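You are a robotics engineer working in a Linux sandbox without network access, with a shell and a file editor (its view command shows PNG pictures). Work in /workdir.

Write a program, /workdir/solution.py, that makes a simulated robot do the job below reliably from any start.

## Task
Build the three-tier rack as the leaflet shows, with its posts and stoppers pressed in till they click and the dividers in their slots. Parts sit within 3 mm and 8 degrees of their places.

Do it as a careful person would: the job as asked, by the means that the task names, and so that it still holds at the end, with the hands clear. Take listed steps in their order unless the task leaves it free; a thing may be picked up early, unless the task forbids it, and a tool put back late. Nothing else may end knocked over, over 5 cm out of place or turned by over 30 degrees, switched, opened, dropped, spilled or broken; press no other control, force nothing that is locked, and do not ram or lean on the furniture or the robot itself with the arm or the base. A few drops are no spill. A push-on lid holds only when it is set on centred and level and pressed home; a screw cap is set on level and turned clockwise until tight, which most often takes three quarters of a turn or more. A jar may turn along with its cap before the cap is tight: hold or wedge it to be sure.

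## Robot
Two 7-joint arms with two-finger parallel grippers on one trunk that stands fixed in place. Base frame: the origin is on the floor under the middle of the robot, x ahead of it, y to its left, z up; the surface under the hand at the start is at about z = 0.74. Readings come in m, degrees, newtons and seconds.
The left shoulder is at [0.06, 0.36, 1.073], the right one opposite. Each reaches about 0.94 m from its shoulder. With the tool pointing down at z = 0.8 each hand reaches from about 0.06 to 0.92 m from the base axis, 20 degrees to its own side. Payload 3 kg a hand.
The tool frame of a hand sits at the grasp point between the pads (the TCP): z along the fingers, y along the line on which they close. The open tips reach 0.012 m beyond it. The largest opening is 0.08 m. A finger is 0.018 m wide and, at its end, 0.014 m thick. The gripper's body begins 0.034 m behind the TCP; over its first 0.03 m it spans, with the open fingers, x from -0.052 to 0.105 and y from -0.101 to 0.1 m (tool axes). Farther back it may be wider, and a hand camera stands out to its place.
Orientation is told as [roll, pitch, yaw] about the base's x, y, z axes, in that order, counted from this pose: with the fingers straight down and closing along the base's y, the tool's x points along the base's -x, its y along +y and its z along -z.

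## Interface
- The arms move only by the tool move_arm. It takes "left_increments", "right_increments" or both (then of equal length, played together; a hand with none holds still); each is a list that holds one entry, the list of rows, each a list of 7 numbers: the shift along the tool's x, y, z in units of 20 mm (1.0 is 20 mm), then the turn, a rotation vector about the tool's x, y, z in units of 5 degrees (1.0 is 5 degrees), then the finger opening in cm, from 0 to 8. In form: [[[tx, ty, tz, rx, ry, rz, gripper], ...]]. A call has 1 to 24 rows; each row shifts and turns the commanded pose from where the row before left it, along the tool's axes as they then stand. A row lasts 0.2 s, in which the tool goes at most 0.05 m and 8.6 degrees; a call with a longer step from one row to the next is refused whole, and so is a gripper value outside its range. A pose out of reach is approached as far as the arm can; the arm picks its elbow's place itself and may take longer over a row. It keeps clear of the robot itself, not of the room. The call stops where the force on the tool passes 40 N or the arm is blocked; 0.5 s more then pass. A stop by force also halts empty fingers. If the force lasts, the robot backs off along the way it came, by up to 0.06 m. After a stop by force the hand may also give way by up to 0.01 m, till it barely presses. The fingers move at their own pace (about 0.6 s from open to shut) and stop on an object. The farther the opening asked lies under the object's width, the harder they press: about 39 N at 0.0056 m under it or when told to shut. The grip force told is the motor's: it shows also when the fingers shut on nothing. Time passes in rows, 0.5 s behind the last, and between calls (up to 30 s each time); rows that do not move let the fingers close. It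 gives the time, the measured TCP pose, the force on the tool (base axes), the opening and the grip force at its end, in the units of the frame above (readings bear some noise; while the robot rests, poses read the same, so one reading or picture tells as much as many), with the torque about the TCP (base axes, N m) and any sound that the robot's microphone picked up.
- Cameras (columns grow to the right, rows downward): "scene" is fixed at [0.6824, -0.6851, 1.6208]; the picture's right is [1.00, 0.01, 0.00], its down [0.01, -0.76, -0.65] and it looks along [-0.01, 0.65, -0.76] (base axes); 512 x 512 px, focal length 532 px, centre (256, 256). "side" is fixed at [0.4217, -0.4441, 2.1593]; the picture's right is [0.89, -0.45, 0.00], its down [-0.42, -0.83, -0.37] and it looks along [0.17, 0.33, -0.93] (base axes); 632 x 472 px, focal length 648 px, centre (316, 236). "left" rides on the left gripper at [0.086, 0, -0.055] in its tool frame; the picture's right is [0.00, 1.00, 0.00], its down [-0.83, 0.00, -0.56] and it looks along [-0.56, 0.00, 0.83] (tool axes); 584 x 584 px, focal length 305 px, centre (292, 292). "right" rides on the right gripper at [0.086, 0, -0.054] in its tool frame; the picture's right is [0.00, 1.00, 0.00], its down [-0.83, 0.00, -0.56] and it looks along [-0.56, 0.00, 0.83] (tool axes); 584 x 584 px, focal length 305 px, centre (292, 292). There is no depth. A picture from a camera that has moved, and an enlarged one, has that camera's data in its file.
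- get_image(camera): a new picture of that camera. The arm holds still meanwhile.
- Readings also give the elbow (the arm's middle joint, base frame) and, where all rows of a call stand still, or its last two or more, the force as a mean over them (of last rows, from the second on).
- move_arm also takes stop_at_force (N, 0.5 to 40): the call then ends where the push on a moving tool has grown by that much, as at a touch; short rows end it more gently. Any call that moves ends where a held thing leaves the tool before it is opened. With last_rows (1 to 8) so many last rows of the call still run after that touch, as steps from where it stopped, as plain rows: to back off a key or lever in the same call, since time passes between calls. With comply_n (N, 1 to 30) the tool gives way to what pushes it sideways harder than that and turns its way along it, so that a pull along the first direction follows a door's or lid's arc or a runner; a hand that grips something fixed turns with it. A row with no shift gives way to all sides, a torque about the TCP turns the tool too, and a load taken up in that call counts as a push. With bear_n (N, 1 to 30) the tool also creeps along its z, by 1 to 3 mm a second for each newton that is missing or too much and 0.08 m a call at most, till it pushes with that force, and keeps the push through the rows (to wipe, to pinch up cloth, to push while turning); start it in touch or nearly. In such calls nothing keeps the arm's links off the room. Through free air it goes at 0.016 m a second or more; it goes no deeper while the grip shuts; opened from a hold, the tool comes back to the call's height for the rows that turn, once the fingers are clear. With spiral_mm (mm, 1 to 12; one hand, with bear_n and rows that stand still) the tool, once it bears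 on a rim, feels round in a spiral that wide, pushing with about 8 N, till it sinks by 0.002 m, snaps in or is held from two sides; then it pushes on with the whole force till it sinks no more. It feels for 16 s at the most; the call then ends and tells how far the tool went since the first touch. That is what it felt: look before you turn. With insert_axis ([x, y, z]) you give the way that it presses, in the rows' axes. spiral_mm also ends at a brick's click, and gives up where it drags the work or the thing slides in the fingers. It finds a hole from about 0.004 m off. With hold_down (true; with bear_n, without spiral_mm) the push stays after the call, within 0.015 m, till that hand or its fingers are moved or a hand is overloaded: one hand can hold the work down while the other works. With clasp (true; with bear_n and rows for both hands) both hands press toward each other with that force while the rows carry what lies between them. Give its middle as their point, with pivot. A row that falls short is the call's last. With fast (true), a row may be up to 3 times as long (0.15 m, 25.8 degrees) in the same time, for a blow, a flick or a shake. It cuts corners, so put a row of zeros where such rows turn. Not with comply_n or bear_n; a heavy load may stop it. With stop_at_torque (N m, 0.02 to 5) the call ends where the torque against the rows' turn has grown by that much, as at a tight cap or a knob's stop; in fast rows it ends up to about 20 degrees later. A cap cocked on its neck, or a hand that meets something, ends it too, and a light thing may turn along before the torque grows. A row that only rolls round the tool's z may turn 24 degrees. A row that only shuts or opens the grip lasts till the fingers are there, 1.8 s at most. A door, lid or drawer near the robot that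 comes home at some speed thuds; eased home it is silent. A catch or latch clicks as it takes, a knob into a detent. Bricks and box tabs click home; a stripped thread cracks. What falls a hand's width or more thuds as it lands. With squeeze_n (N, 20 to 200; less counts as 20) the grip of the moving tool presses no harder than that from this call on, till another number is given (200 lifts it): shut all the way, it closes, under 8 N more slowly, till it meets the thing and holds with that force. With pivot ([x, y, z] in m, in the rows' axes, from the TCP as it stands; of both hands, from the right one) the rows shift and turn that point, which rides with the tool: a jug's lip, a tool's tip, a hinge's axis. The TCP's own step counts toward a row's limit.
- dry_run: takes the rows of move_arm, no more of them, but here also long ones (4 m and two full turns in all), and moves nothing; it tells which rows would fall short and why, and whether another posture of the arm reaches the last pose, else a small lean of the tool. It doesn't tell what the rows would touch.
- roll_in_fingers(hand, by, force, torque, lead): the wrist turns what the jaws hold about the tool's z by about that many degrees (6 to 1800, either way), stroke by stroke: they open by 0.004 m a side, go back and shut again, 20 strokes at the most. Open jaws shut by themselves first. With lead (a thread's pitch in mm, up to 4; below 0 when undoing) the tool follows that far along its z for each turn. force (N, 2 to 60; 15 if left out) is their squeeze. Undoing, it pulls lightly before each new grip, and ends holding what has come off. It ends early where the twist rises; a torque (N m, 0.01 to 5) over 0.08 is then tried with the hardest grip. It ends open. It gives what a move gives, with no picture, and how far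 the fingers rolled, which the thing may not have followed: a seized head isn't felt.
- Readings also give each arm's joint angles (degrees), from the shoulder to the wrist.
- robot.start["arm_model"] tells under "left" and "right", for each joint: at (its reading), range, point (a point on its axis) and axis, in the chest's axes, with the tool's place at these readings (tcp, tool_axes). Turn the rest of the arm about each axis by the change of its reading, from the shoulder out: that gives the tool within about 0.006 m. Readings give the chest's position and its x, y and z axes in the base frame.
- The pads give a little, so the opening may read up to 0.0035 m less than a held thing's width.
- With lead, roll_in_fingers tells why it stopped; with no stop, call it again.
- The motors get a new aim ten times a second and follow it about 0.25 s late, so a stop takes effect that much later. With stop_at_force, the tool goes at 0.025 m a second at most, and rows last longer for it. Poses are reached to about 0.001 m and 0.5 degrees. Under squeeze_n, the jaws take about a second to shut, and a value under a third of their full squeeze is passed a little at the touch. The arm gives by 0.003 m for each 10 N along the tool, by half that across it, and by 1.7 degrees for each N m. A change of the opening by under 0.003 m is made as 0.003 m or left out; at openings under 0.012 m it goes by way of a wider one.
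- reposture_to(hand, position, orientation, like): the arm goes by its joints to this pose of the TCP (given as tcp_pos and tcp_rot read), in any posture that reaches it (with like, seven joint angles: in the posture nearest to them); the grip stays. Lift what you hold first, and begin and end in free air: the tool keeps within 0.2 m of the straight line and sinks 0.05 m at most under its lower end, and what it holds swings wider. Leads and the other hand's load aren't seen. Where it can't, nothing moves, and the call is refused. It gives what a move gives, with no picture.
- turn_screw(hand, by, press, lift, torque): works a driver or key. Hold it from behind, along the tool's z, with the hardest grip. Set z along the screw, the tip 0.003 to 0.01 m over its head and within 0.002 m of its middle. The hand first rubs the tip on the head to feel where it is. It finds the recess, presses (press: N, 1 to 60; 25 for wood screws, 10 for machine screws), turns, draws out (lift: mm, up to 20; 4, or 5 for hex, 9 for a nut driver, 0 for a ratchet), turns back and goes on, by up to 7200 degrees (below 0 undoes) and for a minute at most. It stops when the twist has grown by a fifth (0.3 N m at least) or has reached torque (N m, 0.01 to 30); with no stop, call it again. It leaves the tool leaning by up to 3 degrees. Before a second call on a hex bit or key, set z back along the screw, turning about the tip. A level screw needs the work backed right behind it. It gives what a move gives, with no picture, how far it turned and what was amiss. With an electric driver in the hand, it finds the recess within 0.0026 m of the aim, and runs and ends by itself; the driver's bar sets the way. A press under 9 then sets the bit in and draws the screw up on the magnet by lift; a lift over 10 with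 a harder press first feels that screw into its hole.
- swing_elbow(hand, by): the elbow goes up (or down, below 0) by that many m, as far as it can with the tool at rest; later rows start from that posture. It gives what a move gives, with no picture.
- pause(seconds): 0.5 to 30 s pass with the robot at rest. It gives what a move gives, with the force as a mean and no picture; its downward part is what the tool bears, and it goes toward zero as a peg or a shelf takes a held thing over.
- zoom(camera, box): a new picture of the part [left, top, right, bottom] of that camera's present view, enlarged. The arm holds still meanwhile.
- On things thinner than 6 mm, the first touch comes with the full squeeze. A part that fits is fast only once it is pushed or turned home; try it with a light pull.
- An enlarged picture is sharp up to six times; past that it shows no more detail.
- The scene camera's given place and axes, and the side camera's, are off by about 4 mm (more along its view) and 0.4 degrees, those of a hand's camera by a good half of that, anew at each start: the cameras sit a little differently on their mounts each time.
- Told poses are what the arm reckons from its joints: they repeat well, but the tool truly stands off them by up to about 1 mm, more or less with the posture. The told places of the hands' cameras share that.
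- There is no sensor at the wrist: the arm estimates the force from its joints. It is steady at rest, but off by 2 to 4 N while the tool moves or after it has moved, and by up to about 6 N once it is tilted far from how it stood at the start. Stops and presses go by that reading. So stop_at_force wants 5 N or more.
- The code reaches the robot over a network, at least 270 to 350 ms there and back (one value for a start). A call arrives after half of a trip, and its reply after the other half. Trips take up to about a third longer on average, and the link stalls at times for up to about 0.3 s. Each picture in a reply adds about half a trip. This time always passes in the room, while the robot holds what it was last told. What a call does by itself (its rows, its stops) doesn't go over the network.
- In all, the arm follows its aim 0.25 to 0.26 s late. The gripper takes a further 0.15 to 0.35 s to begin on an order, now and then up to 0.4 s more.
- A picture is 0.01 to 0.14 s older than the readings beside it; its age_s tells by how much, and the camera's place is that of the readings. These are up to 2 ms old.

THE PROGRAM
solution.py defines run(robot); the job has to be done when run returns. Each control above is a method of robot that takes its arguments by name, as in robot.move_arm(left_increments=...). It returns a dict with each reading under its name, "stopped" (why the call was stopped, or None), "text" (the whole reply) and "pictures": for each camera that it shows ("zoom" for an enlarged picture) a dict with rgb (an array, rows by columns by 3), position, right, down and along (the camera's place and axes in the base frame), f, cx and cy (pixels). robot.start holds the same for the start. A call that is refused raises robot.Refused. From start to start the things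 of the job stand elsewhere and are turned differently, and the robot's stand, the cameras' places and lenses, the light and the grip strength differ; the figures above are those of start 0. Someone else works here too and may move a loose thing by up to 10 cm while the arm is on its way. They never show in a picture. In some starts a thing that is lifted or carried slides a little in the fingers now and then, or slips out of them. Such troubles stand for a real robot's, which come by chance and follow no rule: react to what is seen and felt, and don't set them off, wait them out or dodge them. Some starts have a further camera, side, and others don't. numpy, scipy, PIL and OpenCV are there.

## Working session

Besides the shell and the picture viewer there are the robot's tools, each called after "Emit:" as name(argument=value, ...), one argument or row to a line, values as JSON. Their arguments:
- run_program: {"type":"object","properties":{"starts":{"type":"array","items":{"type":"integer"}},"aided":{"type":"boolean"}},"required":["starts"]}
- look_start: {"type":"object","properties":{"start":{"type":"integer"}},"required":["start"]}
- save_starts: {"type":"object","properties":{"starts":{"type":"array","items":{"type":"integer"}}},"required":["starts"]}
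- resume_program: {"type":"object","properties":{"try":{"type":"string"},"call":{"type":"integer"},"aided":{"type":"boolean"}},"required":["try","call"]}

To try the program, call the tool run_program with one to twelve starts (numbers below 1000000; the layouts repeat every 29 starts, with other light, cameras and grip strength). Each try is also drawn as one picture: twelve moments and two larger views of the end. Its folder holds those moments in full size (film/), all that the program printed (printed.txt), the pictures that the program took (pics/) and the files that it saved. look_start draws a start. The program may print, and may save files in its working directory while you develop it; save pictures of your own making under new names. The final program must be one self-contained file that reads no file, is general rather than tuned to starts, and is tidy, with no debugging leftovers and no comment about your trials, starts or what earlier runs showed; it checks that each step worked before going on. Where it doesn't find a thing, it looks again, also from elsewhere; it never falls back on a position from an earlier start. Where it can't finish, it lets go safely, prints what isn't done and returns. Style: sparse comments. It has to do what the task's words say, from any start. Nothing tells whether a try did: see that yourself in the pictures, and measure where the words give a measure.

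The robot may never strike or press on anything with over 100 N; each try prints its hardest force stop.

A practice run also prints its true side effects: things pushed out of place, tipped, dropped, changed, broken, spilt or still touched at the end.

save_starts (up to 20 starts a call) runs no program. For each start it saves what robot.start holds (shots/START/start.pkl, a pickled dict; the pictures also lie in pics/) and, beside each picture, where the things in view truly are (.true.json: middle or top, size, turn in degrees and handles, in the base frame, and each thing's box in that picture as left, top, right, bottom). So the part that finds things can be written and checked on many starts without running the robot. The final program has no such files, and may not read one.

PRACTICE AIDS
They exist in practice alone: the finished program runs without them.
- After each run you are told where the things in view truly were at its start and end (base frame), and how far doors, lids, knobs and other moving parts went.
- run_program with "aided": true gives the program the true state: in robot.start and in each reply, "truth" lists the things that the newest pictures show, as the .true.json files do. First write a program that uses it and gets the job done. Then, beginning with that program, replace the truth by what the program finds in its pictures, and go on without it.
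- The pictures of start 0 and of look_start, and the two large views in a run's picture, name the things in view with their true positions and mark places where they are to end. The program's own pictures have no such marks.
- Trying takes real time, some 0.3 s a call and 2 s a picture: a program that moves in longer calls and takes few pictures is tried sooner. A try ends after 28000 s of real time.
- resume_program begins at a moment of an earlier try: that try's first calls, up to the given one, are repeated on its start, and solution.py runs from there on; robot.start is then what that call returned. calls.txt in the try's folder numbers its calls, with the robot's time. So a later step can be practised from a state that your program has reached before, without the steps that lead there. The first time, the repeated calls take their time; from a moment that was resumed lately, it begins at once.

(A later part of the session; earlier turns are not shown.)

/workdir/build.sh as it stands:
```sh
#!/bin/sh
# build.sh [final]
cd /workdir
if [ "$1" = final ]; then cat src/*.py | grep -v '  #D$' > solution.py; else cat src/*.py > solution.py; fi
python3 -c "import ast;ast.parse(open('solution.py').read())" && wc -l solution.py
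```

```bash
cd /workdir && cat src/60_job*; ./build.sh
```

```text
PEGS = [flat(x, y, TRAY_HEIGHT - PEG) for x, y in SOCKETS]
SEATS = {'divider': [flat(x, 0, 0.004, 90) for x in SLOTS], 'post': PEGS, 'stopper': PEGS, 'tray': [flat(0, 0, TIER)]}
STEPS = [('divider', 'lavender'), ('post', 'lavender'), ('tray', 'lavender'), ('post', 'pink'), ('tray', 'pink'),
         ('divider', 'teal'), ('stopper', 'teal')]
DEPTH = {'divider': 0.036, 'post': PEG, 'stopper': PEG, 'tray': 0.012}
WIDTH = {'divider': (0.002, 0.007), 'post': (0.014, 0.021), 'stopper': (0.014, 0.046), 'tray': (0.0012, 0.008)}
VIEWS = [(0, -15), (90, 0), (170, 25)]


class Job:
    def __init__(self, robot):
        self.arms = self.left, self.right = Arm(robot, 'left'), Arm(robot, 'right')
        self.left.other, self.right.other = self.right, self.left
        self.bench = Bench()
        self.site = None

    def room(self, without=()):
        held = [arm.held for arm in self.arms]
        return Room(self.bench, [thing for thing in self.bench.things if thing not in held and thing not in without])

    def way(self, arm, goal, room):
        level = arm.held is not None and arm.held.kind == 'tray'
        cloud = hand_cloud(arm.opening, arm.held, arm.hold)
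        return sweep(room.route(arm, arm.stance, goal, cloud, level), 0.03 if arm.held else 0.045)

    def travel(self, arm, goal):
        room = self.room()
        path = self.way(arm, goal, room)
        if arm.gap(path) < 0.02 and arm.other.miss(arm.other.parked) > 0.02:
            arm.other.go(self.way(arm.other, arm.other.parked, room))
        arm.go(path)
        if arm.miss(goal) > 0.01:
            raise Trouble(f'the {arm.side} arm falls short')

    def look(self, arm, point, turn, pitch, distance=0.27):
        room, cloud = self.room(), hand_cloud(0.08)
        stance = arm.aimed(point, -arm.sign * turn, pitch, distance, 22)
        stance[2] = max(stance[2], 0.94)
        for _ in range(100):
            if arm.posture(stance)[0][0] > 0.685:
                stance[:2] -= 0.005 * unit(stance[:2] - arm.shoulder[:2])
            elif room.sunk(room.wide, apply(frames(stance)[0], cloud)) > -LIFT:
                stance[2] += 0.01
        self.travel(arm, stance)
        return arm.shot()

    def survey(self):
        bench = self.bench
        shots = []
        for x, y in ((0.56, 0.23), (0.66, 0.34), (0.5, 0.14)):
            for arm in self.arms:
                self.travel(arm, np.array([x, arm.sign * y - 0.03, 1.1, 0, 0, 0]))
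                shots.append(arm.shot())
            bench.find_trays(shots, 0.15)
            if not bench.missing('tray'):
                break
        else:
            raise Trouble('a tray is not to be seen')
        trays = sorted(bench.things, key=lambda tray: -tray.middle[1])
        for arm, tray in ((self.left, trays[0]), (self.right, trays[2])):
            shots += [self.look(arm, tray.middle - (0.04, 0, 0), *view) for view in VIEWS]
        shots.append(self.look(self.right, trays[1].middle, 170, 25, 0.33))
        drifts = {shot: spread(0.5, 0.04) for shot in shots}
        fit(shots, bench.scene, [resting(thing) for thing in bench.things], (8, 4, 2), drifts, spread(2.5, 0.25))
        bench.find_standing(shots)
        bench.find_kit()
        if bench.kit is None:
            raise Trouble('the posts and dividers are not to be seen')
        fit(shots, bench.scene, [resting(thing) for thing in bench.things], (4, 2), drifts, spread(2.5, 0.25))
        bench.find_leaflet(shots)
        bench.find_table(shots)
        bench.find_stoppers(shots)
        note_bench(bench)  #D
        self.search(bench.doubts[:3])

    def search(self, spots):
        """Looks round these spots, and then over the whole board, till every part is found."""
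        bench, shots = self.bench, []
        spots = list(spots) + [apply(bench.kit.pose, (0.12, y, 0))[:2] for y in (0, 0.28, -0.28)]
        for x, y in spots:
            if not any(bench.missing(kind) for kind in COUNTS):
                return
            note('search', x, y, {kind: bench.missing(kind) for kind in COUNTS})  #D
            free = [arm for arm in self.arms if not arm.held]
            arm = min(free, key=lambda arm: abs(y - arm.shoulder[1]))
            shots += [self.look(arm, (x, y, BOARD), *view) for view in VIEWS]
            bench.find_trays(shots)
            bench.find_standing(shots)
            bench.find_stoppers(shots)
            note_bench(bench)  #D

    def choose(self, things, goals, before=None, after=None):
        """The best plan for taking one of these things to one of these goals, if there is any."""
        before, best = before or self.room(), None
        for thing in things:
            later = after or (self.room([thing]) if thing.kind == 'tray' else before)
            for arm in self.arms:
                best = planned(arm, thing, goals, before, later, limit=best.cost if best else np.inf) or best
        return best

    def pick(self, plan):
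        arm, thing = plan.arm, plan.thing
        note(f'pick {thing} at', thing.middle, arm.side, f'cost {plan.cost:.2f}', st(plan.pick))  #D
        above = {'post': 0.045, 'tray': 0.06}.get(thing.kind, 0.04)
        for _ in range(3):
            arm.opening = 0.08 if thing.kind in RADIUS else 0.05
            self.travel(arm, raised(plan.pick, above))
            shot = arm.shot()
            there = self.bench.confirm([shot], thing)
            note_picture(f'pick_{thing.kind}', [shot], [thing], self.bench.scene)  #D
            if not there:
                self.lose(thing)
            plan = planned(arm, thing, plan.goals, self.room(), self.room([thing]), plan.pick)
            if plan is None:
                raise Trouble(f'the {thing} does not lie as it seemed')
            if arm.miss(raised(plan.pick, above)) < 0.015:
                break
        note('   grip', st(plan.pick), f'{plan.opening:.3f} cost {plan.cost:.2f}')  #D
        arm.opening = plan.opening
        self.travel(arm, raised(plan.pick, above - 0.003))
        arm.settle(raised(plan.pick, above - 0.012))
        thing.failed.append(plan.pick)
        if arm.line(plan.pick, 0.005, stop_at_force=10) and arm.miss(plan.pick) > 4 * MM:
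            raise Trouble(f'the fingers met something on the way to the {thing}')
        arm.grip(0.0)
        if not WIDTH[thing.kind][0] < arm.width < WIDTH[thing.kind][1]:
            raise Trouble(f'the fingers missed the {thing}')
        thing.failed.clear()
        aside = apply(inverse(arm.tool), plan.pick[:3]) * (1, 0, 1)
        thing.pose = arm.tool @ pose(aside) @ inverse(frames(plan.pick)[0]) @ thing.pose
        if not plan.goals and lean(thing.pose) > 30:
            bearing = heading(-thing.pose[:3, 2])
            bearing += wrap(plan.pick[3] - bearing, 180) * (arm.width < 0.024)
            thing.pose = lying(thing.kind, thing.middle, bearing).pose
        arm.take(thing)
        arm.go(paced([arm.stance, raised(arm.stance, 0.03)], 0.008))
        return plan

    def lose(self, thing):
        self.bench.things.remove(thing)
        self.search([thing.middle[:2]])
        raise Trouble(f'the {thing} was not where it had been')

    def watch(self, arm, point):
        """Brings the free hand to where its camera sees the other hand's work from the side."""
        helper, room = arm.other, self.room()
        helper.opening = 0.08
        stances = [helper.aimed(point, yaw, slope - 56, distance) for yaw in range(0, 360, 15)
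                   for slope in (20, 30, 40) for distance in (0.26, 0.32, 0.4)]
        stances = np.vstack([helper.stance, helper.unwound(np.array(stances))])
        cameras = frames(stances) @ helper.mount
        sight = point - cameras[:, :3, 3]
        distance = np.linalg.norm(sight, axis=1)
        costs = (0.5 * helper.strain(stances) + 4 * distance + 4 * (1 - np.abs(unit(sight) @ arm.tool[:3, 1]))
                 + np.minimum(np.abs(stances - helper.stance) @ LIKENESS / 6, 0.5))
        costs[(unit(sight) * cameras[:, :3, 2]).sum(1) < 0.95] = np.inf
        for k in np.argsort(costs)[:np.isfinite(costs).sum()]:
            if (helper.gap(stances[k]) > 0.03 and room.in_sight(cameras[k, :3, 3], point)
                    and room.sunk(room.wide, apply(frames(stances[k])[0], hand_cloud(0.08))) < -LIFT):
                path = self.way(helper, stances[k], room)
                if helper.gap(path) > 0.01:
                    note(f'   watch {k} cost {costs[k]:.2f}', st(stances[k]))  #D
                    if k:
                        helper.go(path)
                    return True
        note('   no watch')  #D
        return False

    def inspect(self, arm, tier, point, watched):
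        """Measures how the held part lies in the fingers, and where the tier stands."""
        thing, bench = arm.held, self.bench
        shots = [arm.shot()]
        if watched:
            shots.append(arm.other.shot(point, 0.16 if thing.kind in RADIUS else 0.3))
        groups = [Loose([thing], arm.tool, spread((4, 0.6, 4), (1.5, 8, 2))),
                  Loose([tier] + bench.load(tier), tier.pose, spread((4, 4, 0), (0, 0, 2)))]
        before = thing.pose, tier.pose if tier else np.eye(4)  #D
        note_state('insp', self, shots, tier=bench.things.index(tier))  #D
        drifts = {shot: spread(1.5, 0.2) for shot in shots}
        quality = fit(shots, bench.scene, groups, (10, 6, 3, 2, 2), drifts, faint=True)
        note('   inspect', [(str(t), q[0], round(q[1], 2)) for t, q in quality.items()][:3], 'held', twist(inverse(arm.tool) @ thing.pose @ inverse(before[0]) @ arm.tool), 'tier', twist(inverse(before[1]) @ tier.pose) if tier else '', 'drift', *[twist(sh.drift) for sh in shots])  #D
        note_picture(f'insp_{thing.kind}', shots, list(quality), bench.scene, True)  #D
        arm.take(thing)
        if quality[thing][1] < 0.25 or quality[tier][1] < 0.35:
            raise Trouble(f'the {thing} or its place does not show as expected')

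    def aim(self, plan, goals):
        arm = plan.arm
        _, stance, goal = setting(arm, arm.hold, plan.opening, goals, self.room(), arm.stance[3])
        if goal is None:
            raise Trouble(f'the {plan.thing} cannot be set down as it is held')
        note('   aim', st(stance))  #D
        return stance, goal

    def lay(self, plan, goals):
        """Sets the held part down on the table."""
        arm, thing = plan.arm, plan.thing
        stance, goal = self.aim(plan, goals)
        self.travel(arm, raised(stance, LIFT))
        arm.settle(raised(stance, 0.012))
        arm.line(raised(stance, -0.002), 0.003, stop_at_force=7)
        arm.ease()
        arm.release(plan.opening)
        thing.pose = goal
        arm.go(paced([arm.stance, raised(arm.stance, 0.03)], 0.01))
        arm.opening = 0.08
        self.travel(arm, raised(stance, 0.06))
        shot = arm.shot()
        there = self.bench.confirm([shot], thing)
        note_picture(f'laid_{thing.kind}', [shot], [thing], self.bench.scene)  #D
        if not there:
            self.lose(thing)

    def place(self, plan, tier):
        """Fits the held part to its seat on a tier of the rack."""
        arm, thing = plan.arm, plan.thing
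        first, goal = self.aim(plan, plan.goals)
        seat, depth = inverse(tier.pose) @ goal, DEPTH[thing.kind]

        def stance(height):
            return raised(stance_of(tier.pose @ seat @ inverse(arm.hold), first[3]), height)

        def height():
            return thing.pose[2, 3] - (tier.pose @ seat)[2, 3]

        self.travel(arm, stance(depth + LIFT))
        point = goal[:3, 3] + UP * (depth + LIFT)
        watched = self.watch(arm, point)
        for _ in range(4):
            for _ in range(3):
                self.inspect(arm, tier, point, watched)
                if arm.miss(stance(depth + LIFT)) < 5 * MM:
                    break
                arm.settle(stance(depth + LIFT))
            arm.clicked = False
            arm.settle(stance(depth + 0.005))
            arm.line(stance(-0.005), 0.0025, stop_at_force=7)
            note(f'   down to {height() * 1000:.1f} mm, aside', mm(thing.pose[:2, 3] - (tier.pose @ seat)[:2, 3]))  #D
            if height() < 3.5 * MM:
                break
            arm.go(paced([arm.stance, stance(depth + LIFT)], 0.008))
        else:
            raise Trouble(f'the {thing} does not go into its place')
        if thing.kind in RADIUS:
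            for force in (16, 24, 32):
                if not arm.clicked:
                    arm.lower(0.004 + force * 0.6 * MM, force, 0.0012)
            note(f'   pressed to {height() * 1000:.1f} mm, clicked', arm.clicked)  #D
            if not arm.clicked:
                raise Trouble(f'the {thing} does not click')
        arm.ease()
        arm.release(plan.opening)
        thing.pose, thing.tray = tier.pose @ seat, tier
        arm.go(paced([arm.stance, raised(arm.stance, 0.045)], 0.012))
        self.verify([arm.other.shot(point, 0.16 if thing.kind in RADIUS else 0.3) if watched else arm.shot()], thing)

    def verify(self, shots, thing):
        tier, seat = thing.tray, thing.pose
        groups = [Loose([thing], seat, spread(2, 1.5)), Loose([tier], tier.pose, spread(0.01, 0.01))]
        quality = fit(shots, self.bench.scene, groups, (6, 3, 2), {shot: spread(3, 0.3) for shot in shots}, faint=True)
        note('   verify', [(str(t), q[0], round(q[1], 2)) for t, q in quality.items()], twist(inverse(seat) @ thing.pose))  #D
        note_picture(f'done_{thing.kind}', shots, list(quality), self.bench.scene, True)  #D
        thing.pose = seat

    def effort(self, frame):
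        """How hard the sockets of a base standing here are to reach, infinite unless all are over the board."""
        sockets = apply(frame, [seat[:3, 3] for seat in PEGS])[:, :2]
        if any(self.bench.ground(x, y) != BOARD for x, y in sockets):
            return np.inf
        reach = np.min([np.linalg.norm(sockets - arm.shoulder[:2], axis=1) for arm in self.arms], axis=0)
        return ((np.maximum(reach - 0.76, 0) / 0.08) ** 2).sum()

    def covered(self, frame):
        local = [apply(inverse(frame), stopper.middle) for stopper in self.bench.loose('stopper')]
        return [stopper for stopper, (x, y, _) in zip(self.bench.loose('stopper'), local)
                if abs(x) < 0.135 and abs(y) < 0.105]

    def choose_site(self):
        bench = self.bench
        base = bench.tray('lavender')
        room = self.room([base] + bench.loose('stopper'))
        sites = [(self.effort(base.pose), base.pose)]
        for x, y in itertools.product((0.1125, 0.125, 0.14, 0.16), np.arange(-0.08, 0.09, 0.02)):
            frame = bench.kit.pose @ flat(x, y, 0, 90)
            outline = apply(frame, CLOUDS['tray']) * (1, 1, 0) + UP * BOARD
            if room.sunk(room.snug, outline) < MM:
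                cramped = room.sunk(room.wide, outline) > 0.02
                sites.append((self.effort(frame) + 1.5 + 0.7 * len(self.covered(frame)) + cramped + 3 * abs(y), frame))
        note('sites', round(sites[0][0], 2), round(min(cost for cost, _ in sites), 2))  #D
        return min(sites, key=lambda site: site[0])[1]

    def finished(self, stoppers):
        """The room as it will be when only these stoppers are left to fit."""
        top = self.site @ flat(0, 0, 2 * TIER)
        rack = [Thing('tray', '', top)] + [Thing('divider', '', top @ seat) for seat in SEATS['divider']]
        return Room(self.bench, rack + stoppers)

    def spots(self, thing, later):
        """Level places where a small part may lie from now on, the roomiest first."""
        top = np.maximum(self.room([thing]).top, later.top)
        even = cv2.dilate(top, disc(0.022)) - cv2.erode(top, disc(0.014)) < MM
        even &= (top < HOLDER + MM) & (cv2.erode(self.bench.bare.astype(np.uint8), disc(0.014)) > 0)
        grid = itertools.product(np.arange(-0.06, 0.23, 0.01), np.arange(-0.33, 0.34, 0.01), [0])
        spots = apply(self.bench.kit.pose, list(grid))
        spots[:, 2] = top[cell_of(spots)]
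        spots = spots[even[cell_of(spots)]]
        around = sum(cv2.blur(top, (size, size)) for size in (31, 91))[cell_of(spots)] - 2 * spots[:, 2]
        chosen = []
        for spot in spots[np.argsort(around + 0.08 * np.abs(spots[:, 1]) + 0.1 * spots[:, 0])]:
            if all(np.linalg.norm(spot - other) > 0.045 for other in chosen):
                chosen.append(spot)
        return [spot + UP * (RADIUS[thing.kind] + MM) for spot in chosen]

    def relay(self, stopper, seats, below=np.inf):
        """Lays a stopper where it goes better into one of these seats, if that can be done."""
        plan = self.choose([stopper], None)
        if plan is None:
            return False
        later = self.finished([thing for thing in self.bench.things if thing.kind == 'stopper' and thing is not stopper])
        sockets = [goal for seat in seats for goal in alike('stopper', self.site @ flat(0, 0, 2 * TIER) @ seat)]
        spots, goals = self.spots(stopper, later), []
        for spot, bearing in itertools.product(spots[:10], (0, -60, 60)):
            ghost = lying('stopper', spot, bearing)
            onward = self.choose([ghost], sockets, later, later) if len(goals) < 12 else None
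            goals += [(ghost.pose, onward.cost)] if onward and onward.cost < below else []
        note('relay', stopper.middle, round(plan.cost, 1), [round(float(c), 1) for _, c in goals])  #D
        if not goals:
            return False
        goals += [(lying('stopper', spot, bearing).pose, 7 + 0.05 * k + abs(bearing) / 90)
                  for k, spot in enumerate(spots) for bearing in range(-180, 180, 30)]
        self.lay(self.pick(plan), goals)
        return True

    def clear_stoppers(self):
        """Moves away the stoppers that the rack would cover or make hard to take."""
        base = self.bench.tray('lavender')
        for stopper in self.bench.loose('stopper'):
            later = self.choose([stopper], None, self.finished(self.bench.loose('stopper')))
            if self.site is not base.pose and stopper in self.covered(self.site) or later is None:
                self.relay(stopper, PEGS)
            elif later.cost > 2.5:
                now = self.choose([stopper], None)
                if now and now.cost < later.cost - 1:
                    self.relay(stopper, PEGS)

    def set_base(self):
        base = self.bench.tray('lavender')
        self.site = self.choose_site()
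        self.clear_stoppers()
        if self.site is not base.pose and not self.covered(self.site):
            plan = self.choose([base], alike('tray', self.site))
            if plan:
                self.lay(self.pick(plan), plan.goals)

    def fill(self, kind, tier, seat):
        bench = self.bench
        self.site = bench.tray('lavender').pose
        if kind != 'stopper':
            self.clear_stoppers()
        above = TRAYS[(TRAYS.index(tier.colour) + 1) % 3]
        things = [thing for thing in bench.loose(kind) if kind != 'tray' or thing.colour == above]
        if not things:
            self.search([])
            raise Trouble(f'no {kind} is to be found')
        goals = alike(kind, tier.pose @ seat)
        plan = self.choose(things, goals)
        if kind == 'stopper' and (plan is None or plan.cost > 4.5):
            easiest = self.choose(things, None)
            if easiest and self.relay(easiest.thing, [seat], plan.cost - 1 if plan else np.inf):
                plan = self.choose(things, goals)
        if plan is None:
            raise Trouble(f'no {kind} can be brought to its place')
        self.place(self.pick(plan), tier)

    def recover(self):
        for arm in self.arms:
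            if arm.held:
                raise GiveUp('a part is still in the hand')
            arm.release(max(arm.opening, arm.width + 0.012) if arm.opening < 0.06 else arm.opening)
            arm.follow(paced([arm.stance, raised(arm.stance, 0.04)], 0.012))

    def persist(self, step, *arguments):
        for _ in range(4):
            try:
                return step(*arguments)
            except Trouble as trouble:
                print(f'Trying again: {trouble}.')
                note('TROUBLE', trouble)  #D
                self.recover()
        raise GiveUp('a step keeps failing')

    def build(self):
        self.survey()
        self.persist(self.set_base)
        for kind, colour in STEPS:
            tier = self.bench.tray(colour)
            for seat in sorted(SEATS[kind], key=lambda seat: -(tier.pose @ seat)[0, 3]):
                note('STEP', kind, colour, (tier.pose @ seat)[:3, 3])  #D
                self.persist(self.fill, kind, tier, seat)
        for arm in self.arms:
            self.travel(arm, arm.parked)


class GiveUp(Exception):
    """The job cannot be finished."""


def run(robot):
    job = Job(robot)
    try:
        job.build()
        print('The rack is built.')
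    except (GiveUp, Trouble) as reason:
        print(f'The rack is not finished: {reason}.')
        note('GIVEUP', reason)  #D
1498 solution.py
```

Emit:
run_program(
  starts=[23,13,0,2,3,5],
)

```text
start 23: the program ran to its end; ended at 840 s after 384 calls; force stops 0; side effects: none; picture: runs/011_start23/film.png
truly, at the start (base frame, m): lavender rack tray middle [0.745, -0.05, 0.769], turned -90.0 degrees; pink rack tray middle [0.783, 0.215, 0.769], turned -90.0 degrees; teal rack tray middle [0.79, -0.315, 0.769], turned -90.0 degrees; yellow divider middle [0.627, -0.24, 0.769], turned -90.0 degrees; yellow divider middle [0.627, -0.292, 0.769], turned -90.0 degrees; yellow divider middle [0.627, -0.344, 0.769], turned -90.0 degrees; yellow divider middle [0.627, -0.396, 0.769], turned -90.0 degrees; white rack post middle [0.59, 0.305, 0.796], turned 180.0 degrees; white rack post middle [0.59, 0.253, 0.796], turned 180.0 degrees; white rack post middle [0.59, 0.201, 0.796], turned 180.0 degrees; white rack post middle [0.59, 0.149, 0.796], turned 180.0 degrees; white rack post middle [0.645, 0.305, 0.796], turned 180.0 degrees; white rack post middle [0.645, 0.253, 0.796], turned 180.0 degrees; white rack post middle [0.645, 0.201, 0.796], turned 180.0 degrees; white rack post middle [0.645, 0.149, 0.796], turned 180.0 degrees; white corner stopper middle [0.562, 0.103, 0.76], turned 8.0 degrees
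truly, at the end (base frame, m): lavender rack tray middle [0.748, -0.053, 0.769], turned -90.0 degrees; pink rack tray middle [0.749, -0.053, 0.874], turned -90.0 degrees; teal rack tray middle [0.749, -0.052, 0.979], turned -90.0 degrees; yellow divider middle [0.75, -0.021, 0.983], turned -90.0 degrees; yellow divider middle [0.748, -0.084, 0.773], turned -90.0 degrees; yellow divider middle [0.748, -0.022, 0.773], turned -90.0 degrees; yellow divider middle [0.75, -0.083, 0.983], turned -90.0 degrees; white rack post middle [0.678, -0.151, 0.821], turned 178.0 degrees; white rack post middle [0.679, -0.151, 0.926], turned -149.0 degrees; white rack post middle [0.817, -0.152, 0.926], turned 179.0 degrees; white rack post middle [0.816, -0.152, 0.821], turned 178.0 degrees; white rack post middle [0.818, 0.046, 0.821], turned -166.0 degrees; white rack post middle [0.68, 0.047, 0.926], turned 180.0 degrees; white rack post middle [0.818, 0.046, 0.926], turned -134.0 degrees; white rack post middle [0.68, 0.047, 0.821], turned 178.0 degrees; white corner stopper middle [0.819, 0.046, 1.002], turned 130.0 degrees
The rack is built.

start 13: the program ran to its end; ended at 726 s after 344 calls; force stops 0; side effects: rack stopper2 is still touched; picture: runs/011_start13/film.png
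truly, at the start (base frame, m): lavender rack tray middle [0.805, -0.123, 0.769], turned -92.0 degrees; pink rack tray middle [0.788, 0.148, 0.769], turned -89.0 degrees; teal rack tray middle [0.801, -0.381, 0.769], turned -89.0 degrees; yellow divider middle [0.637, -0.308, 0.769], turned -89.0 degrees; yellow divider middle [0.638, -0.36, 0.769], turned -89.0 degrees; yellow divider middle [0.638, -0.412, 0.769], turned -89.0 degrees; yellow divider middle [0.639, -0.464, 0.769], turned -89.0 degrees; white rack post middle [0.594, 0.236, 0.796], turned -179.0 degrees; white rack post middle [0.595, 0.184, 0.796], turned -179.0 degrees; white rack post middle [0.595, 0.132, 0.796], turned -179.0 degrees; white rack post middle [0.596, 0.08, 0.796], turned -179.0 degrees; white rack post middle [0.649, 0.237, 0.796], turned -179.0 degrees; white rack post middle [0.65, 0.185, 0.796], turned -179.0 degrees; white rack post middle [0.65, 0.133, 0.796], turned -179.0 degrees; white rack post middle [0.651, 0.081, 0.796], turned -179.0 degrees; white corner stopper middle [0.61, 0.041, 0.76], turned -94.0 degrees
truly, at the end (base frame, m): lavender rack tray middle [0.712, -0.117, 0.769], turned -89.0 degrees; pink rack tray middle [0.712, -0.117, 0.874], turned -89.0 degrees; teal rack tray middle [0.713, -0.117, 0.979], turned -89.0 degrees; yellow divider middle [0.712, -0.086, 0.983], turned -89.0 degrees; yellow divider middle [0.711, -0.087, 0.773], turned -89.0 degrees; yellow divider middle [0.713, -0.148, 0.773], turned -89.0 degrees; yellow divider middle [0.713, -0.148, 0.983], turned -89.0 degrees; white rack post middle [0.641, -0.019, 0.821], turned 178.0 degrees; white rack post middle [0.779, -0.017, 0.926], turned 137.0 degrees; white rack post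 middle [0.645, -0.217, 0.821], turned -177.0 degrees; white rack post middle [0.783, -0.215, 0.821], turned -177.0 degrees; white rack post middle [0.779, -0.017, 0.821], turned -165.0 degrees; white rack post middle [0.641, -0.02, 0.926], turned -179.0 degrees; white rack post middle [0.645, -0.218, 0.926], turned -162.0 degrees; white rack post middle [0.783, -0.215, 0.926], turned -179.0 degrees; white corner stopper middle [0.614, 0.041, 0.76], turned -4.0 degrees
Trying again: the white stopper does not go into its place.
The rack is not finished: a part is still in the hand.

start 0: the program ran to its end; ended at 566 s after 257 calls; force stops 0; side effects: rack divider2 is still touched; picture: runs/011_start0/film.png
truly, at the start (base frame, m): lavender rack tray middle [0.77, 0.014, 0.769], turned -90.0 degrees; pink rack tray middle [0.874, 0.336, 0.769], turned 172.0 degrees; teal rack tray middle [0.815, -0.251, 0.769], turned -90.0 degrees; yellow divider middle [0.652, -0.177, 0.769], turned -90.0 degrees; yellow divider middle [0.652, -0.229, 0.769], turned -90.0 degrees; yellow divider middle [0.653, -0.281, 0.769], turned -90.0 degrees; yellow divider middle [0.653, -0.333, 0.769], turned -90.0 degrees; white rack post middle [0.613, 0.368, 0.796], turned -180.0 degrees; white rack post middle [0.614, 0.316, 0.796], turned -180.0 degrees; white rack post middle [0.614, 0.264, 0.796], turned -180.0 degrees; white rack post middle [0.614, 0.212, 0.796], turned -180.0 degrees; white rack post middle [0.668, 0.368, 0.796], turned -180.0 degrees; white rack post middle [0.669, 0.316, 0.796], turned -180.0 degrees; white rack post middle [0.669, 0.264, 0.796], turned -180.0 degrees; white rack post middle [0.669, 0.212, 0.796], turned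 -180.0 degrees; white corner stopper middle [0.581, -0.029, 0.76], turned -13.0 degrees
truly, at the end (base frame, m): lavender rack tray middle [0.772, 0.016, 0.769], turned -90.0 degrees; pink rack tray middle [0.772, 0.016, 0.874], turned 90.0 degrees; teal rack tray middle [0.773, 0.015, 0.979], turned -90.0 degrees; yellow divider middle [0.772, 0.046, 0.773], turned -90.0 degrees; yellow divider middle [0.772, -0.015, 0.773], turned -90.0 degrees; yellow divider middle [0.74, -0.076, 1.051], turned 47.0 degrees; yellow divider middle [0.653, -0.333, 0.769], turned -90.0 degrees; white rack post middle [0.703, 0.114, 0.821], turned 176.0 degrees; white rack post middle [0.841, 0.115, 0.926], turned -164.0 degrees; white rack post middle [0.703, 0.115, 0.926], turned 180.0 degrees; white rack post middle [0.841, -0.083, 0.821], turned 180.0 degrees; white rack post middle [0.841, 0.115, 0.821], turned -154.0 degrees; white rack post middle [0.703, -0.084, 0.821], turned 178.0 degrees; white rack post middle [0.842, -0.083, 0.926], turned -135.0 degrees; white rack post middle [0.704, -0.083, 0.926], turned -180.0 degrees; white corner stopper middle [0.581, -0.029, 0.76], turned -13.0 degrees
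Trying again: the right arm falls short.
Trying again: the right arm falls short.
The rack is not finished: a part is still in the hand.

start 2: the program ran to its end; ended at 876 s after 402 calls; force stops 0; side effects: none; picture: runs/011_start2/film.png
truly, at the start (base frame, m): lavender rack tray middle [0.828, 0.001, 0.769], turned -58.0 degrees; pink rack tray middle [0.883, 0.343, 0.769], turned 172.0 degrees; teal rack tray middle [0.84, -0.265, 0.769], turned -90.0 degrees; yellow divider middle [0.677, -0.19, 0.769], turned -90.0 degrees; yellow divider middle [0.677, -0.242, 0.769], turned -90.0 degrees; yellow divider middle [0.677, -0.294, 0.769], turned -90.0 degrees; yellow divider middle [0.677, -0.346, 0.769], turned -90.0 degrees; white rack post middle [0.64, 0.355, 0.796], turned 180.0 degrees; white rack post middle [0.64, 0.303, 0.796], turned 180.0 degrees; white rack post middle [0.64, 0.251, 0.796], turned 180.0 degrees; white rack post middle [0.64, 0.199, 0.796], turned 180.0 degrees; white rack post middle [0.695, 0.355, 0.796], turned 180.0 degrees; white rack post middle [0.695, 0.303, 0.796], turned 180.0 degrees; white rack post middle [0.695, 0.251, 0.796], turned 180.0 degrees; white rack post middle [0.695, 0.199, 0.796], turned 180.0 degrees; white corner stopper middle [0.754, 0.221, 0.76], turned 94.0 degrees
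truly, at the end (base frame, m): lavender rack tray middle [0.757, 0.015, 0.769], turned -90.0 degrees; pink rack tray middle [0.757, 0.015, 0.874], turned 90.0 degrees; teal rack tray middle [0.757, 0.014, 0.979], turned -90.0 degrees; yellow divider middle [0.757, 0.046, 0.773], turned -90.0 degrees; yellow divider middle [0.756, -0.016, 0.773], turned -90.0 degrees; yellow divider middle [0.757, 0.045, 0.983], turned 90.0 degrees; yellow divider middle [0.756, -0.017, 0.983], turned -90.0 degrees; white rack post middle [0.687, -0.083, 0.821], turned 178.0 degrees; white rack post middle [0.825, -0.085, 0.926], turned -166.0 degrees; white rack post middle [0.688, 0.115, 0.821], turned 178.0 degrees; white rack post middle [0.825, -0.084, 0.821], turned 179.0 degrees; white rack post middle [0.826, 0.114, 0.821], turned -179.0 degrees; white rack post middle [0.826, 0.113, 0.926], turned 177.0 degrees; white rack post middle [0.688, 0.114, 0.926], turned 179.0 degrees; white rack post middle [0.687, -0.084, 0.926], turned 179.0 degrees; white corner stopper middle [0.754, 0.221, 0.76], turned 94.0 degrees
Trying again: the white stopper does not lie as it seemed.
Trying again: the left arm was stopped: stopped in row 24 (left hand): the arm was blocked; the commanded pose is now the measured one.
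Trying again: the left arm was stopped: stopped in row 10 (left hand): the arm was blocked (forearm on something outside); the commanded pose is now the measured one.
Trying again: the left arm was stopped: stopped in row 10 (left hand): the arm was blocked (forearm on something outside); the commanded pose is now the measured one.
The rack is not finished: a step keeps failing.

start 3: the program ran to its end; ended at 1020 s after 445 calls; force stops 0; side effects: none; picture: runs/011_start3/film.png
truly, at the start (base frame, m): lavender rack tray middle [0.753, -0.122, 0.769], turned 81.0 degrees; pink rack tray middle [0.769, 0.137, 0.769], turned -90.0 degrees; teal rack tray middle [0.773, -0.393, 0.769], turned -90.0 degrees; yellow divider middle [0.61, -0.317, 0.769], turned -90.0 degrees; yellow divider middle [0.61, -0.369, 0.769], turned -90.0 degrees; yellow divider middle [0.609, -0.421, 0.769], turned -90.0 degrees; yellow divider middle [0.609, -0.473, 0.769], turned -90.0 degrees; white rack post middle [0.576, 0.228, 0.796], turned 180.0 degrees; white rack post middle [0.576, 0.176, 0.796], turned 180.0 degrees; white rack post middle [0.576, 0.124, 0.796], turned 180.0 degrees; white rack post middle [0.575, 0.072, 0.796], turned 180.0 degrees; white rack post middle [0.631, 0.228, 0.796], turned 180.0 degrees; white rack post middle [0.631, 0.176, 0.796], turned 180.0 degrees; white rack post middle [0.631, 0.124, 0.796], turned 180.0 degrees; white rack post middle [0.63, 0.072, 0.796], turned 180.0 degrees; white corner stopper middle [0.583, -0.006, 0.76], turned 146.0 degrees
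truly, at the end (base frame, m): lavender rack tray middle [0.756, -0.123, 0.769], turned 83.0 degrees; pink rack tray middle [0.756, -0.123, 0.874], turned -97.0 degrees; teal rack tray middle [0.756, -0.122, 0.979], turned -97.0 degrees; yellow divider middle [0.76, -0.091, 0.983], turned -98.0 degrees; yellow divider middle [0.751, -0.154, 0.773], turned -97.0 degrees; yellow divider middle [0.76, -0.093, 0.773], turned -98.0 degrees; yellow divider middle [0.752, -0.153, 0.983], turned -97.0 degrees; white rack post middle [0.7, -0.016, 0.926], turned -173.0 degrees; white rack post middle [0.675, -0.212, 0.926], turned 169.0 degrees; white rack post middle [0.811, -0.23, 0.926], turned 172.0 degrees; white rack post middle [0.811, -0.23, 0.821], turned -171.0 degrees; white rack post middle [0.7, -0.016, 0.821], turned -173.0 degrees; white rack post middle [0.837, -0.033, 0.926], turned -83.0 degrees; white rack post middle [0.674, -0.213, 0.821], turned 170.0 degrees; white rack post middle [0.837, -0.034, 0.821], turned 128.0 degrees; white corner stopper middle [0.838, -0.033, 1.002], turned 113.0 degrees
Trying again: no stopper can be brought to its place.
Trying again: the white stopper was not where it had been.
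Trying again: no stopper can be brought to its place.
Trying again: no stopper can be brought to its place.
Trying again: no stopper can be brought to its place.
Trying again: no stopper can be brought to its place.
The rack is not finished: a step keeps failing.

start 5: the program ran to its end; ended at 1012 s after 464 calls; force stops 0; side effects: rack stopper3 is still touched; picture: runs/011_start5/film.png
truly, at the start (base frame, m): lavender rack tray middle [0.735, -0.071, 0.769], turned -90.0 degrees; pink rack tray middle [0.775, 0.193, 0.769], turned -90.0 degrees; teal rack tray middle [0.779, -0.337, 0.769], turned -90.0 degrees; yellow divider middle [0.616, -0.261, 0.769], turned -90.0 degrees; yellow divider middle [0.616, -0.313, 0.769], turned -90.0 degrees; yellow divider middle [0.616, -0.365, 0.769], turned -90.0 degrees; yellow divider middle [0.615, -0.417, 0.769], turned -90.0 degrees; white rack post middle [0.582, 0.284, 0.796], turned 180.0 degrees; white rack post middle [0.582, 0.232, 0.796], turned 180.0 degrees; white rack post middle [0.582, 0.18, 0.796], turned 180.0 degrees; white rack post middle [0.582, 0.128, 0.796], turned 180.0 degrees; white rack post middle [0.637, 0.284, 0.796], turned 180.0 degrees; white rack post middle [0.637, 0.232, 0.796], turned 180.0 degrees; white rack post middle [0.637, 0.18, 0.796], turned 180.0 degrees; white rack post middle [0.637, 0.128, 0.796], turned 180.0 degrees; white corner stopper middle [0.618, -0.026, 0.76], turned 73.0 degrees
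truly, at the end (base frame, m): lavender rack tray middle [0.738, -0.075, 0.769], turned -91.0 degrees; pink rack tray middle [0.739, -0.075, 0.874], turned -91.0 degrees; teal rack tray middle [0.739, -0.075, 0.979], turned -91.0 degrees; yellow divider middle [0.74, -0.045, 0.983], turned -91.0 degrees; yellow divider middle [0.737, -0.106, 0.773], turned -91.0 degrees; yellow divider middle [0.738, -0.044, 0.773], turned -91.0 degrees; yellow divider middle [0.739, -0.107, 0.983], turned -91.0 degrees; white rack post middle [0.67, 0.025, 0.821], turned 176.0 degrees; white rack post middle [0.671, 0.025, 0.926], turned 179.0 degrees; white rack post middle [0.669, -0.173, 0.926], turned -163.0 degrees; white rack post middle [0.806, -0.174, 0.821], turned 179.0 degrees; white rack post middle [0.808, 0.024, 0.821], turned -153.0 degrees; white rack post middle [0.668, -0.173, 0.821], turned 177.0 degrees; white rack post middle [0.809, 0.023, 0.926], turned -134.0 degrees; white rack post middle [0.807, -0.175, 0.926], turned 165.0 degrees; white corner stopper middle [0.809, 0.023, 1.002], turned 107.0 degrees
Trying again: the white stopper does not lie as it seemed.
Trying again: the left arm was stopped: stopped in row 1 (left hand): the arm was blocked (forearm on something outside); the commanded pose is now the measured one.
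Trying again: no stopper can be brought to its place.
Trying again: no stopper can be brought to its place.
Trying again: the right arm falls short.
The rack is not finished: a part is still in the hand.
```

View /workdir/runs/011_start23/film.png

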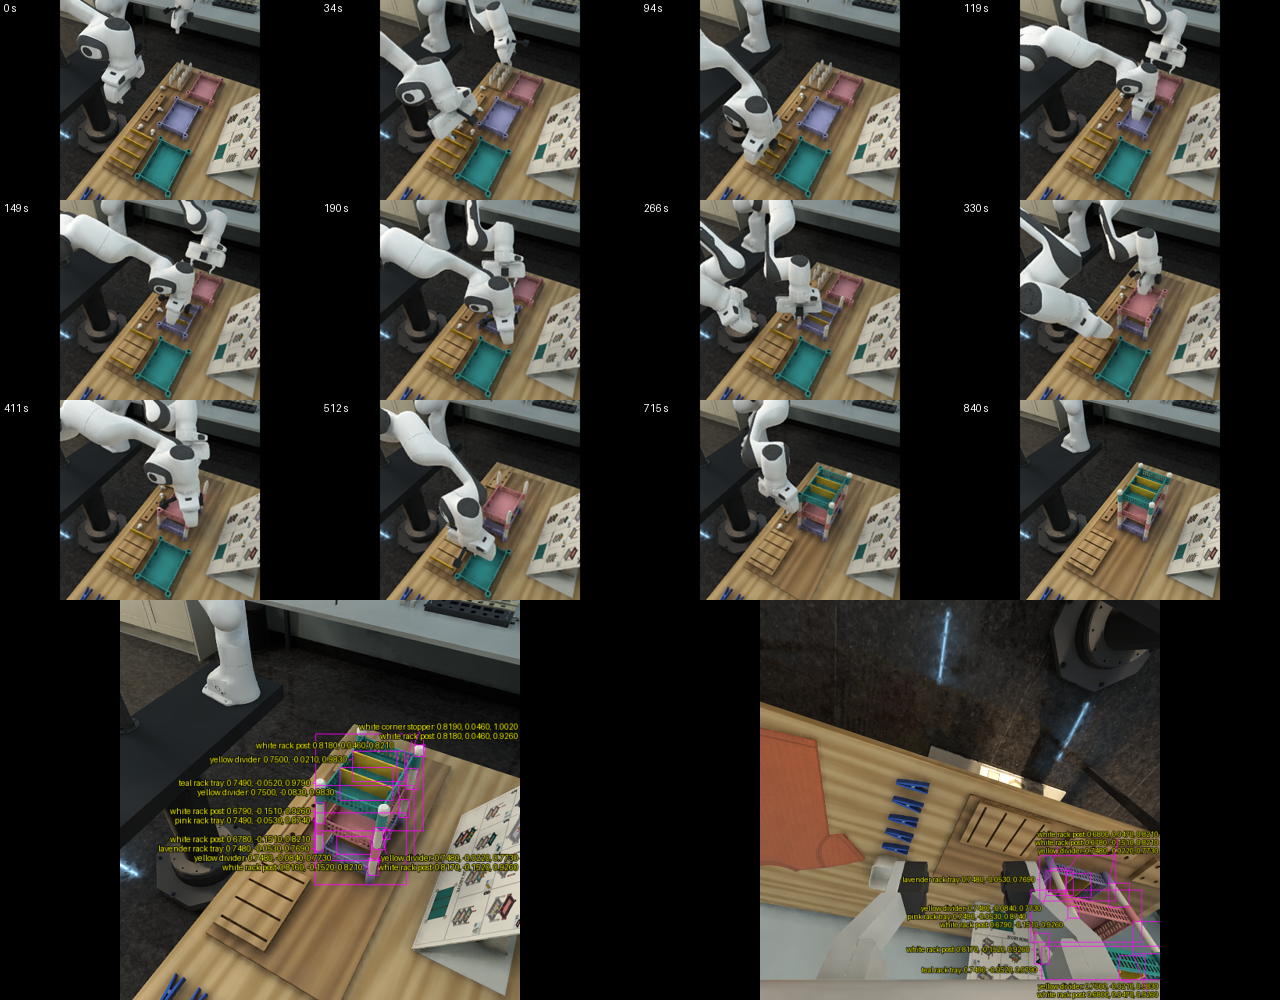

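```bash
cd /workdir; sed -n '/STEP stopper/,$p' runs/011_start23/log.txt | grep -v '^      t' | cut -c1-260
```

```text
STEP stopper teal [0.8178 0.0462 0.9854]
pick white stopper at [0.5566 0.1016 0.76  ] left cost 2.63 (0.5482 0.1005 0.7655 -172.3 0.0 45.0)
   confirm white stopper 0.88 moved [-1.0, 2.0, -0.4] lean 90 turn -0.1
   picture v045_pick_stopper
   grip (0.5473 0.1025 0.7651 -172.4 0.0 45.0) 0.036 cost 2.70
   aim (0.8154 0.0506 1.0158 -60.6 0.0 -45.5)
   watch 20 cost 2.20 (0.6456 -0.0530 1.1345 30.0 0.0 -36.0)
   inspect [('white stopper', 83, 1.0), ('teal tray', 348, 0.74), ('yellow divider', 67, 0.94)] held [-0.6, 0.1, -0.3, -0.3, 1.2, -0.0] tier [0.2, 0.0, -0.0, -0.0, 0.0, -0.3] drift [-0.4, 1.1, -0.7, 0.3, 0.0, 0.2] [-0.4, 1.4, -1.1, 0.1, 0.1, 0.3]
   picture v046_insp_stopper
   down to 1.6 mm, aside [-0.5, 0.2]
   pressed to 0.2 mm, clicked True
   verify [('white stopper', 39, 0.74), ('teal tray', 107, 0.96)] [-0.1, 0.9, 0.6, 0.3, 0.2, 0.2]
   picture v047_done_stopper
STEP stopper teal [ 0.8155 -0.1519  0.9854]
pick white stopper at [0.5892 0.0344 0.7757] right cost 2.10 (0.5883 0.0356 0.7813 128.0 0.0 35.0)
   confirm white stopper 0.89 moved [-0.0, 0.7, -0.5] lean 84 turn -0.3
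   picture v048_pick_stopper
   grip (0.5883 0.0363 0.7808 127.8 0.0 35.0) 0.036 cost 2.09
   aim (0.8155 -0.1573 1.0109 89.9 -0.0 -48.9)
   watch 209 cost 2.36 (0.6246 -0.1023 1.1340 -15.0 0.0 -36.0)
   inspect [('white stopper', 78, 0.82), ('teal tray', 259, 0.86), ('yellow divider', 85, 0.87)] held [-0.5, 0.1, -0.3, -0.0, -3.5, -0.0] tier [-0.5, -0.0, -0.0, -0.0, -0.0, 0.2] drift [0.3, 1.3, 0.3, 0.2, 0.1, 0.3] [-0.2, 0.4, 0.6, 0.0, -0.0, 0.1]
   picture v049_insp_stopper
   down to 1.4 mm, aside [0.1, 0.0]
   pressed to 0.2 mm, clicked True
   verify [('white stopper', 38, 0.58), ('teal tray', 90, 0.97)] [-0.4, -0.3, 0.4, 0.4, 0.8, 0.1]
   picture v050_done_stopper
STEP stopper teal [0.6799 0.0472 0.9853]
pick white stopper at [ 0.5938 -0.1918  0.7601] left cost 4.13 (0.5946 -0.1874 0.7627 -100.3 0.0 0.0)
   confirm white stopper 0.88 moved [-3.3, 1.3, 0.6] lean 89 turn 0.4
   picture v051_pick_stopper
   grip (0.5913 -0.1861 0.7634 -99.9 0.0 0.0) 0.036 cost 4.19
   aim (0.6771 0.0472 1.0120 -180.7 0.0 89.1)
   watch 55 cost 1.97 (0.6797 -0.0952 1.1140 90.0 0.0 -36.0)
   inspect [('white stopper', 66, 0.91), ('teal tray', 322, 0.83), ('yellow divider', 111, 0.99)] held [-0.1, 0.1, 0.6, 0.3, -1.1, 0.3] tier [-0.7, -0.6, -0.0, -0.0, 0.0, -0.0] drift [-0.7, -0.7, -0.8, -0.1, 0.0, 0.0] [-0.1, -0.6, 0.4, -0.3, 0.0, -0.1]
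   picture v052_insp_stopper
   down to 1.2 mm, aside [0.7, 0.1]
   pressed to -0.3 mm, clicked True
   verify [('white stopper', 41, 1.0), ('teal tray', 100, 0.99)] [-0.1, 1.4, 0.6, 0.1, -0.1, 0.1]
   picture v053_done_stopper
STEP stopper teal [ 0.6785 -0.1515  0.9854]
relay [ 0.6232 -0.0484  0.7599] 2.2 [1.5, 1.3, 2.6, 1.5, 2.6, 2.0, 2.1, 2.6, 2.0, 2.1, 2.3, 1.5]
pick white stopper at [ 0.6232 -0.0484  0.7599] right cost 2.24 (0.6281 -0.0492 0.7681 -8.4 0.0 -24.0)
   confirm white stopper 0.79 moved [-0.2, -3.8, 0.1] lean 90 turn 0.1
   picture v054_pick_stopper
   grip (0.6279 -0.0529 0.7683 -8.2 0.0 -24.0) 0.033 cost 2.34
   aim (0.5958 0.1494 0.7851 0.2 0.0 -24.0)
   confirm white stopper 0.87 moved [-1.0, 1.4, -1.2] lean 90 turn 0.0
   picture v055_laid_stopper
pick white stopper at [0.5893 0.1508 0.7753] right cost 1.89 (0.5878 0.1508 0.7807 180.0 0.0 45.0)
   confirm white stopper 0.89 moved [1.2, -0.5, 0.3] lean 90 turn -0.2
   picture v056_pick_stopper
   grip (0.5890 0.1503 0.7810 179.8 0.0 45.0) 0.036 cost 1.92
   aim (0.6770 -0.1570 1.0097 74.4 -0.0 -44.9)
   watch 200 cost 2.34 (0.5070 -0.0541 1.1339 -30.0 0.0 -36.0)
   inspect [('white stopper', 78, 0.88), ('teal tray', 423, 0.77), ('yellow divider', 36, 0.92)] held [-1.2, 0.1, -0.6, -0.1, 0.6, 0.1] tier [-0.1, -0.6, -0.0, -0.0, -0.0, -0.1] drift [0.0, 1.7, -0.0, 0.3, -0.1, -0.2] [-0.3, 1.1, 0.2, 0.2, 0.1, 0.2]
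   picture v057_insp_stopper
   down to 1.6 mm, aside [0.2, 0.4]
   pressed to 0.5 mm, clicked True
   verify [('white stopper', 37, 0.49), ('teal tray', 156, 0.91)] [0.3, 0.6, -0.0, -0.2, 0.2, -0.0]
   picture v058_done_stopper
```

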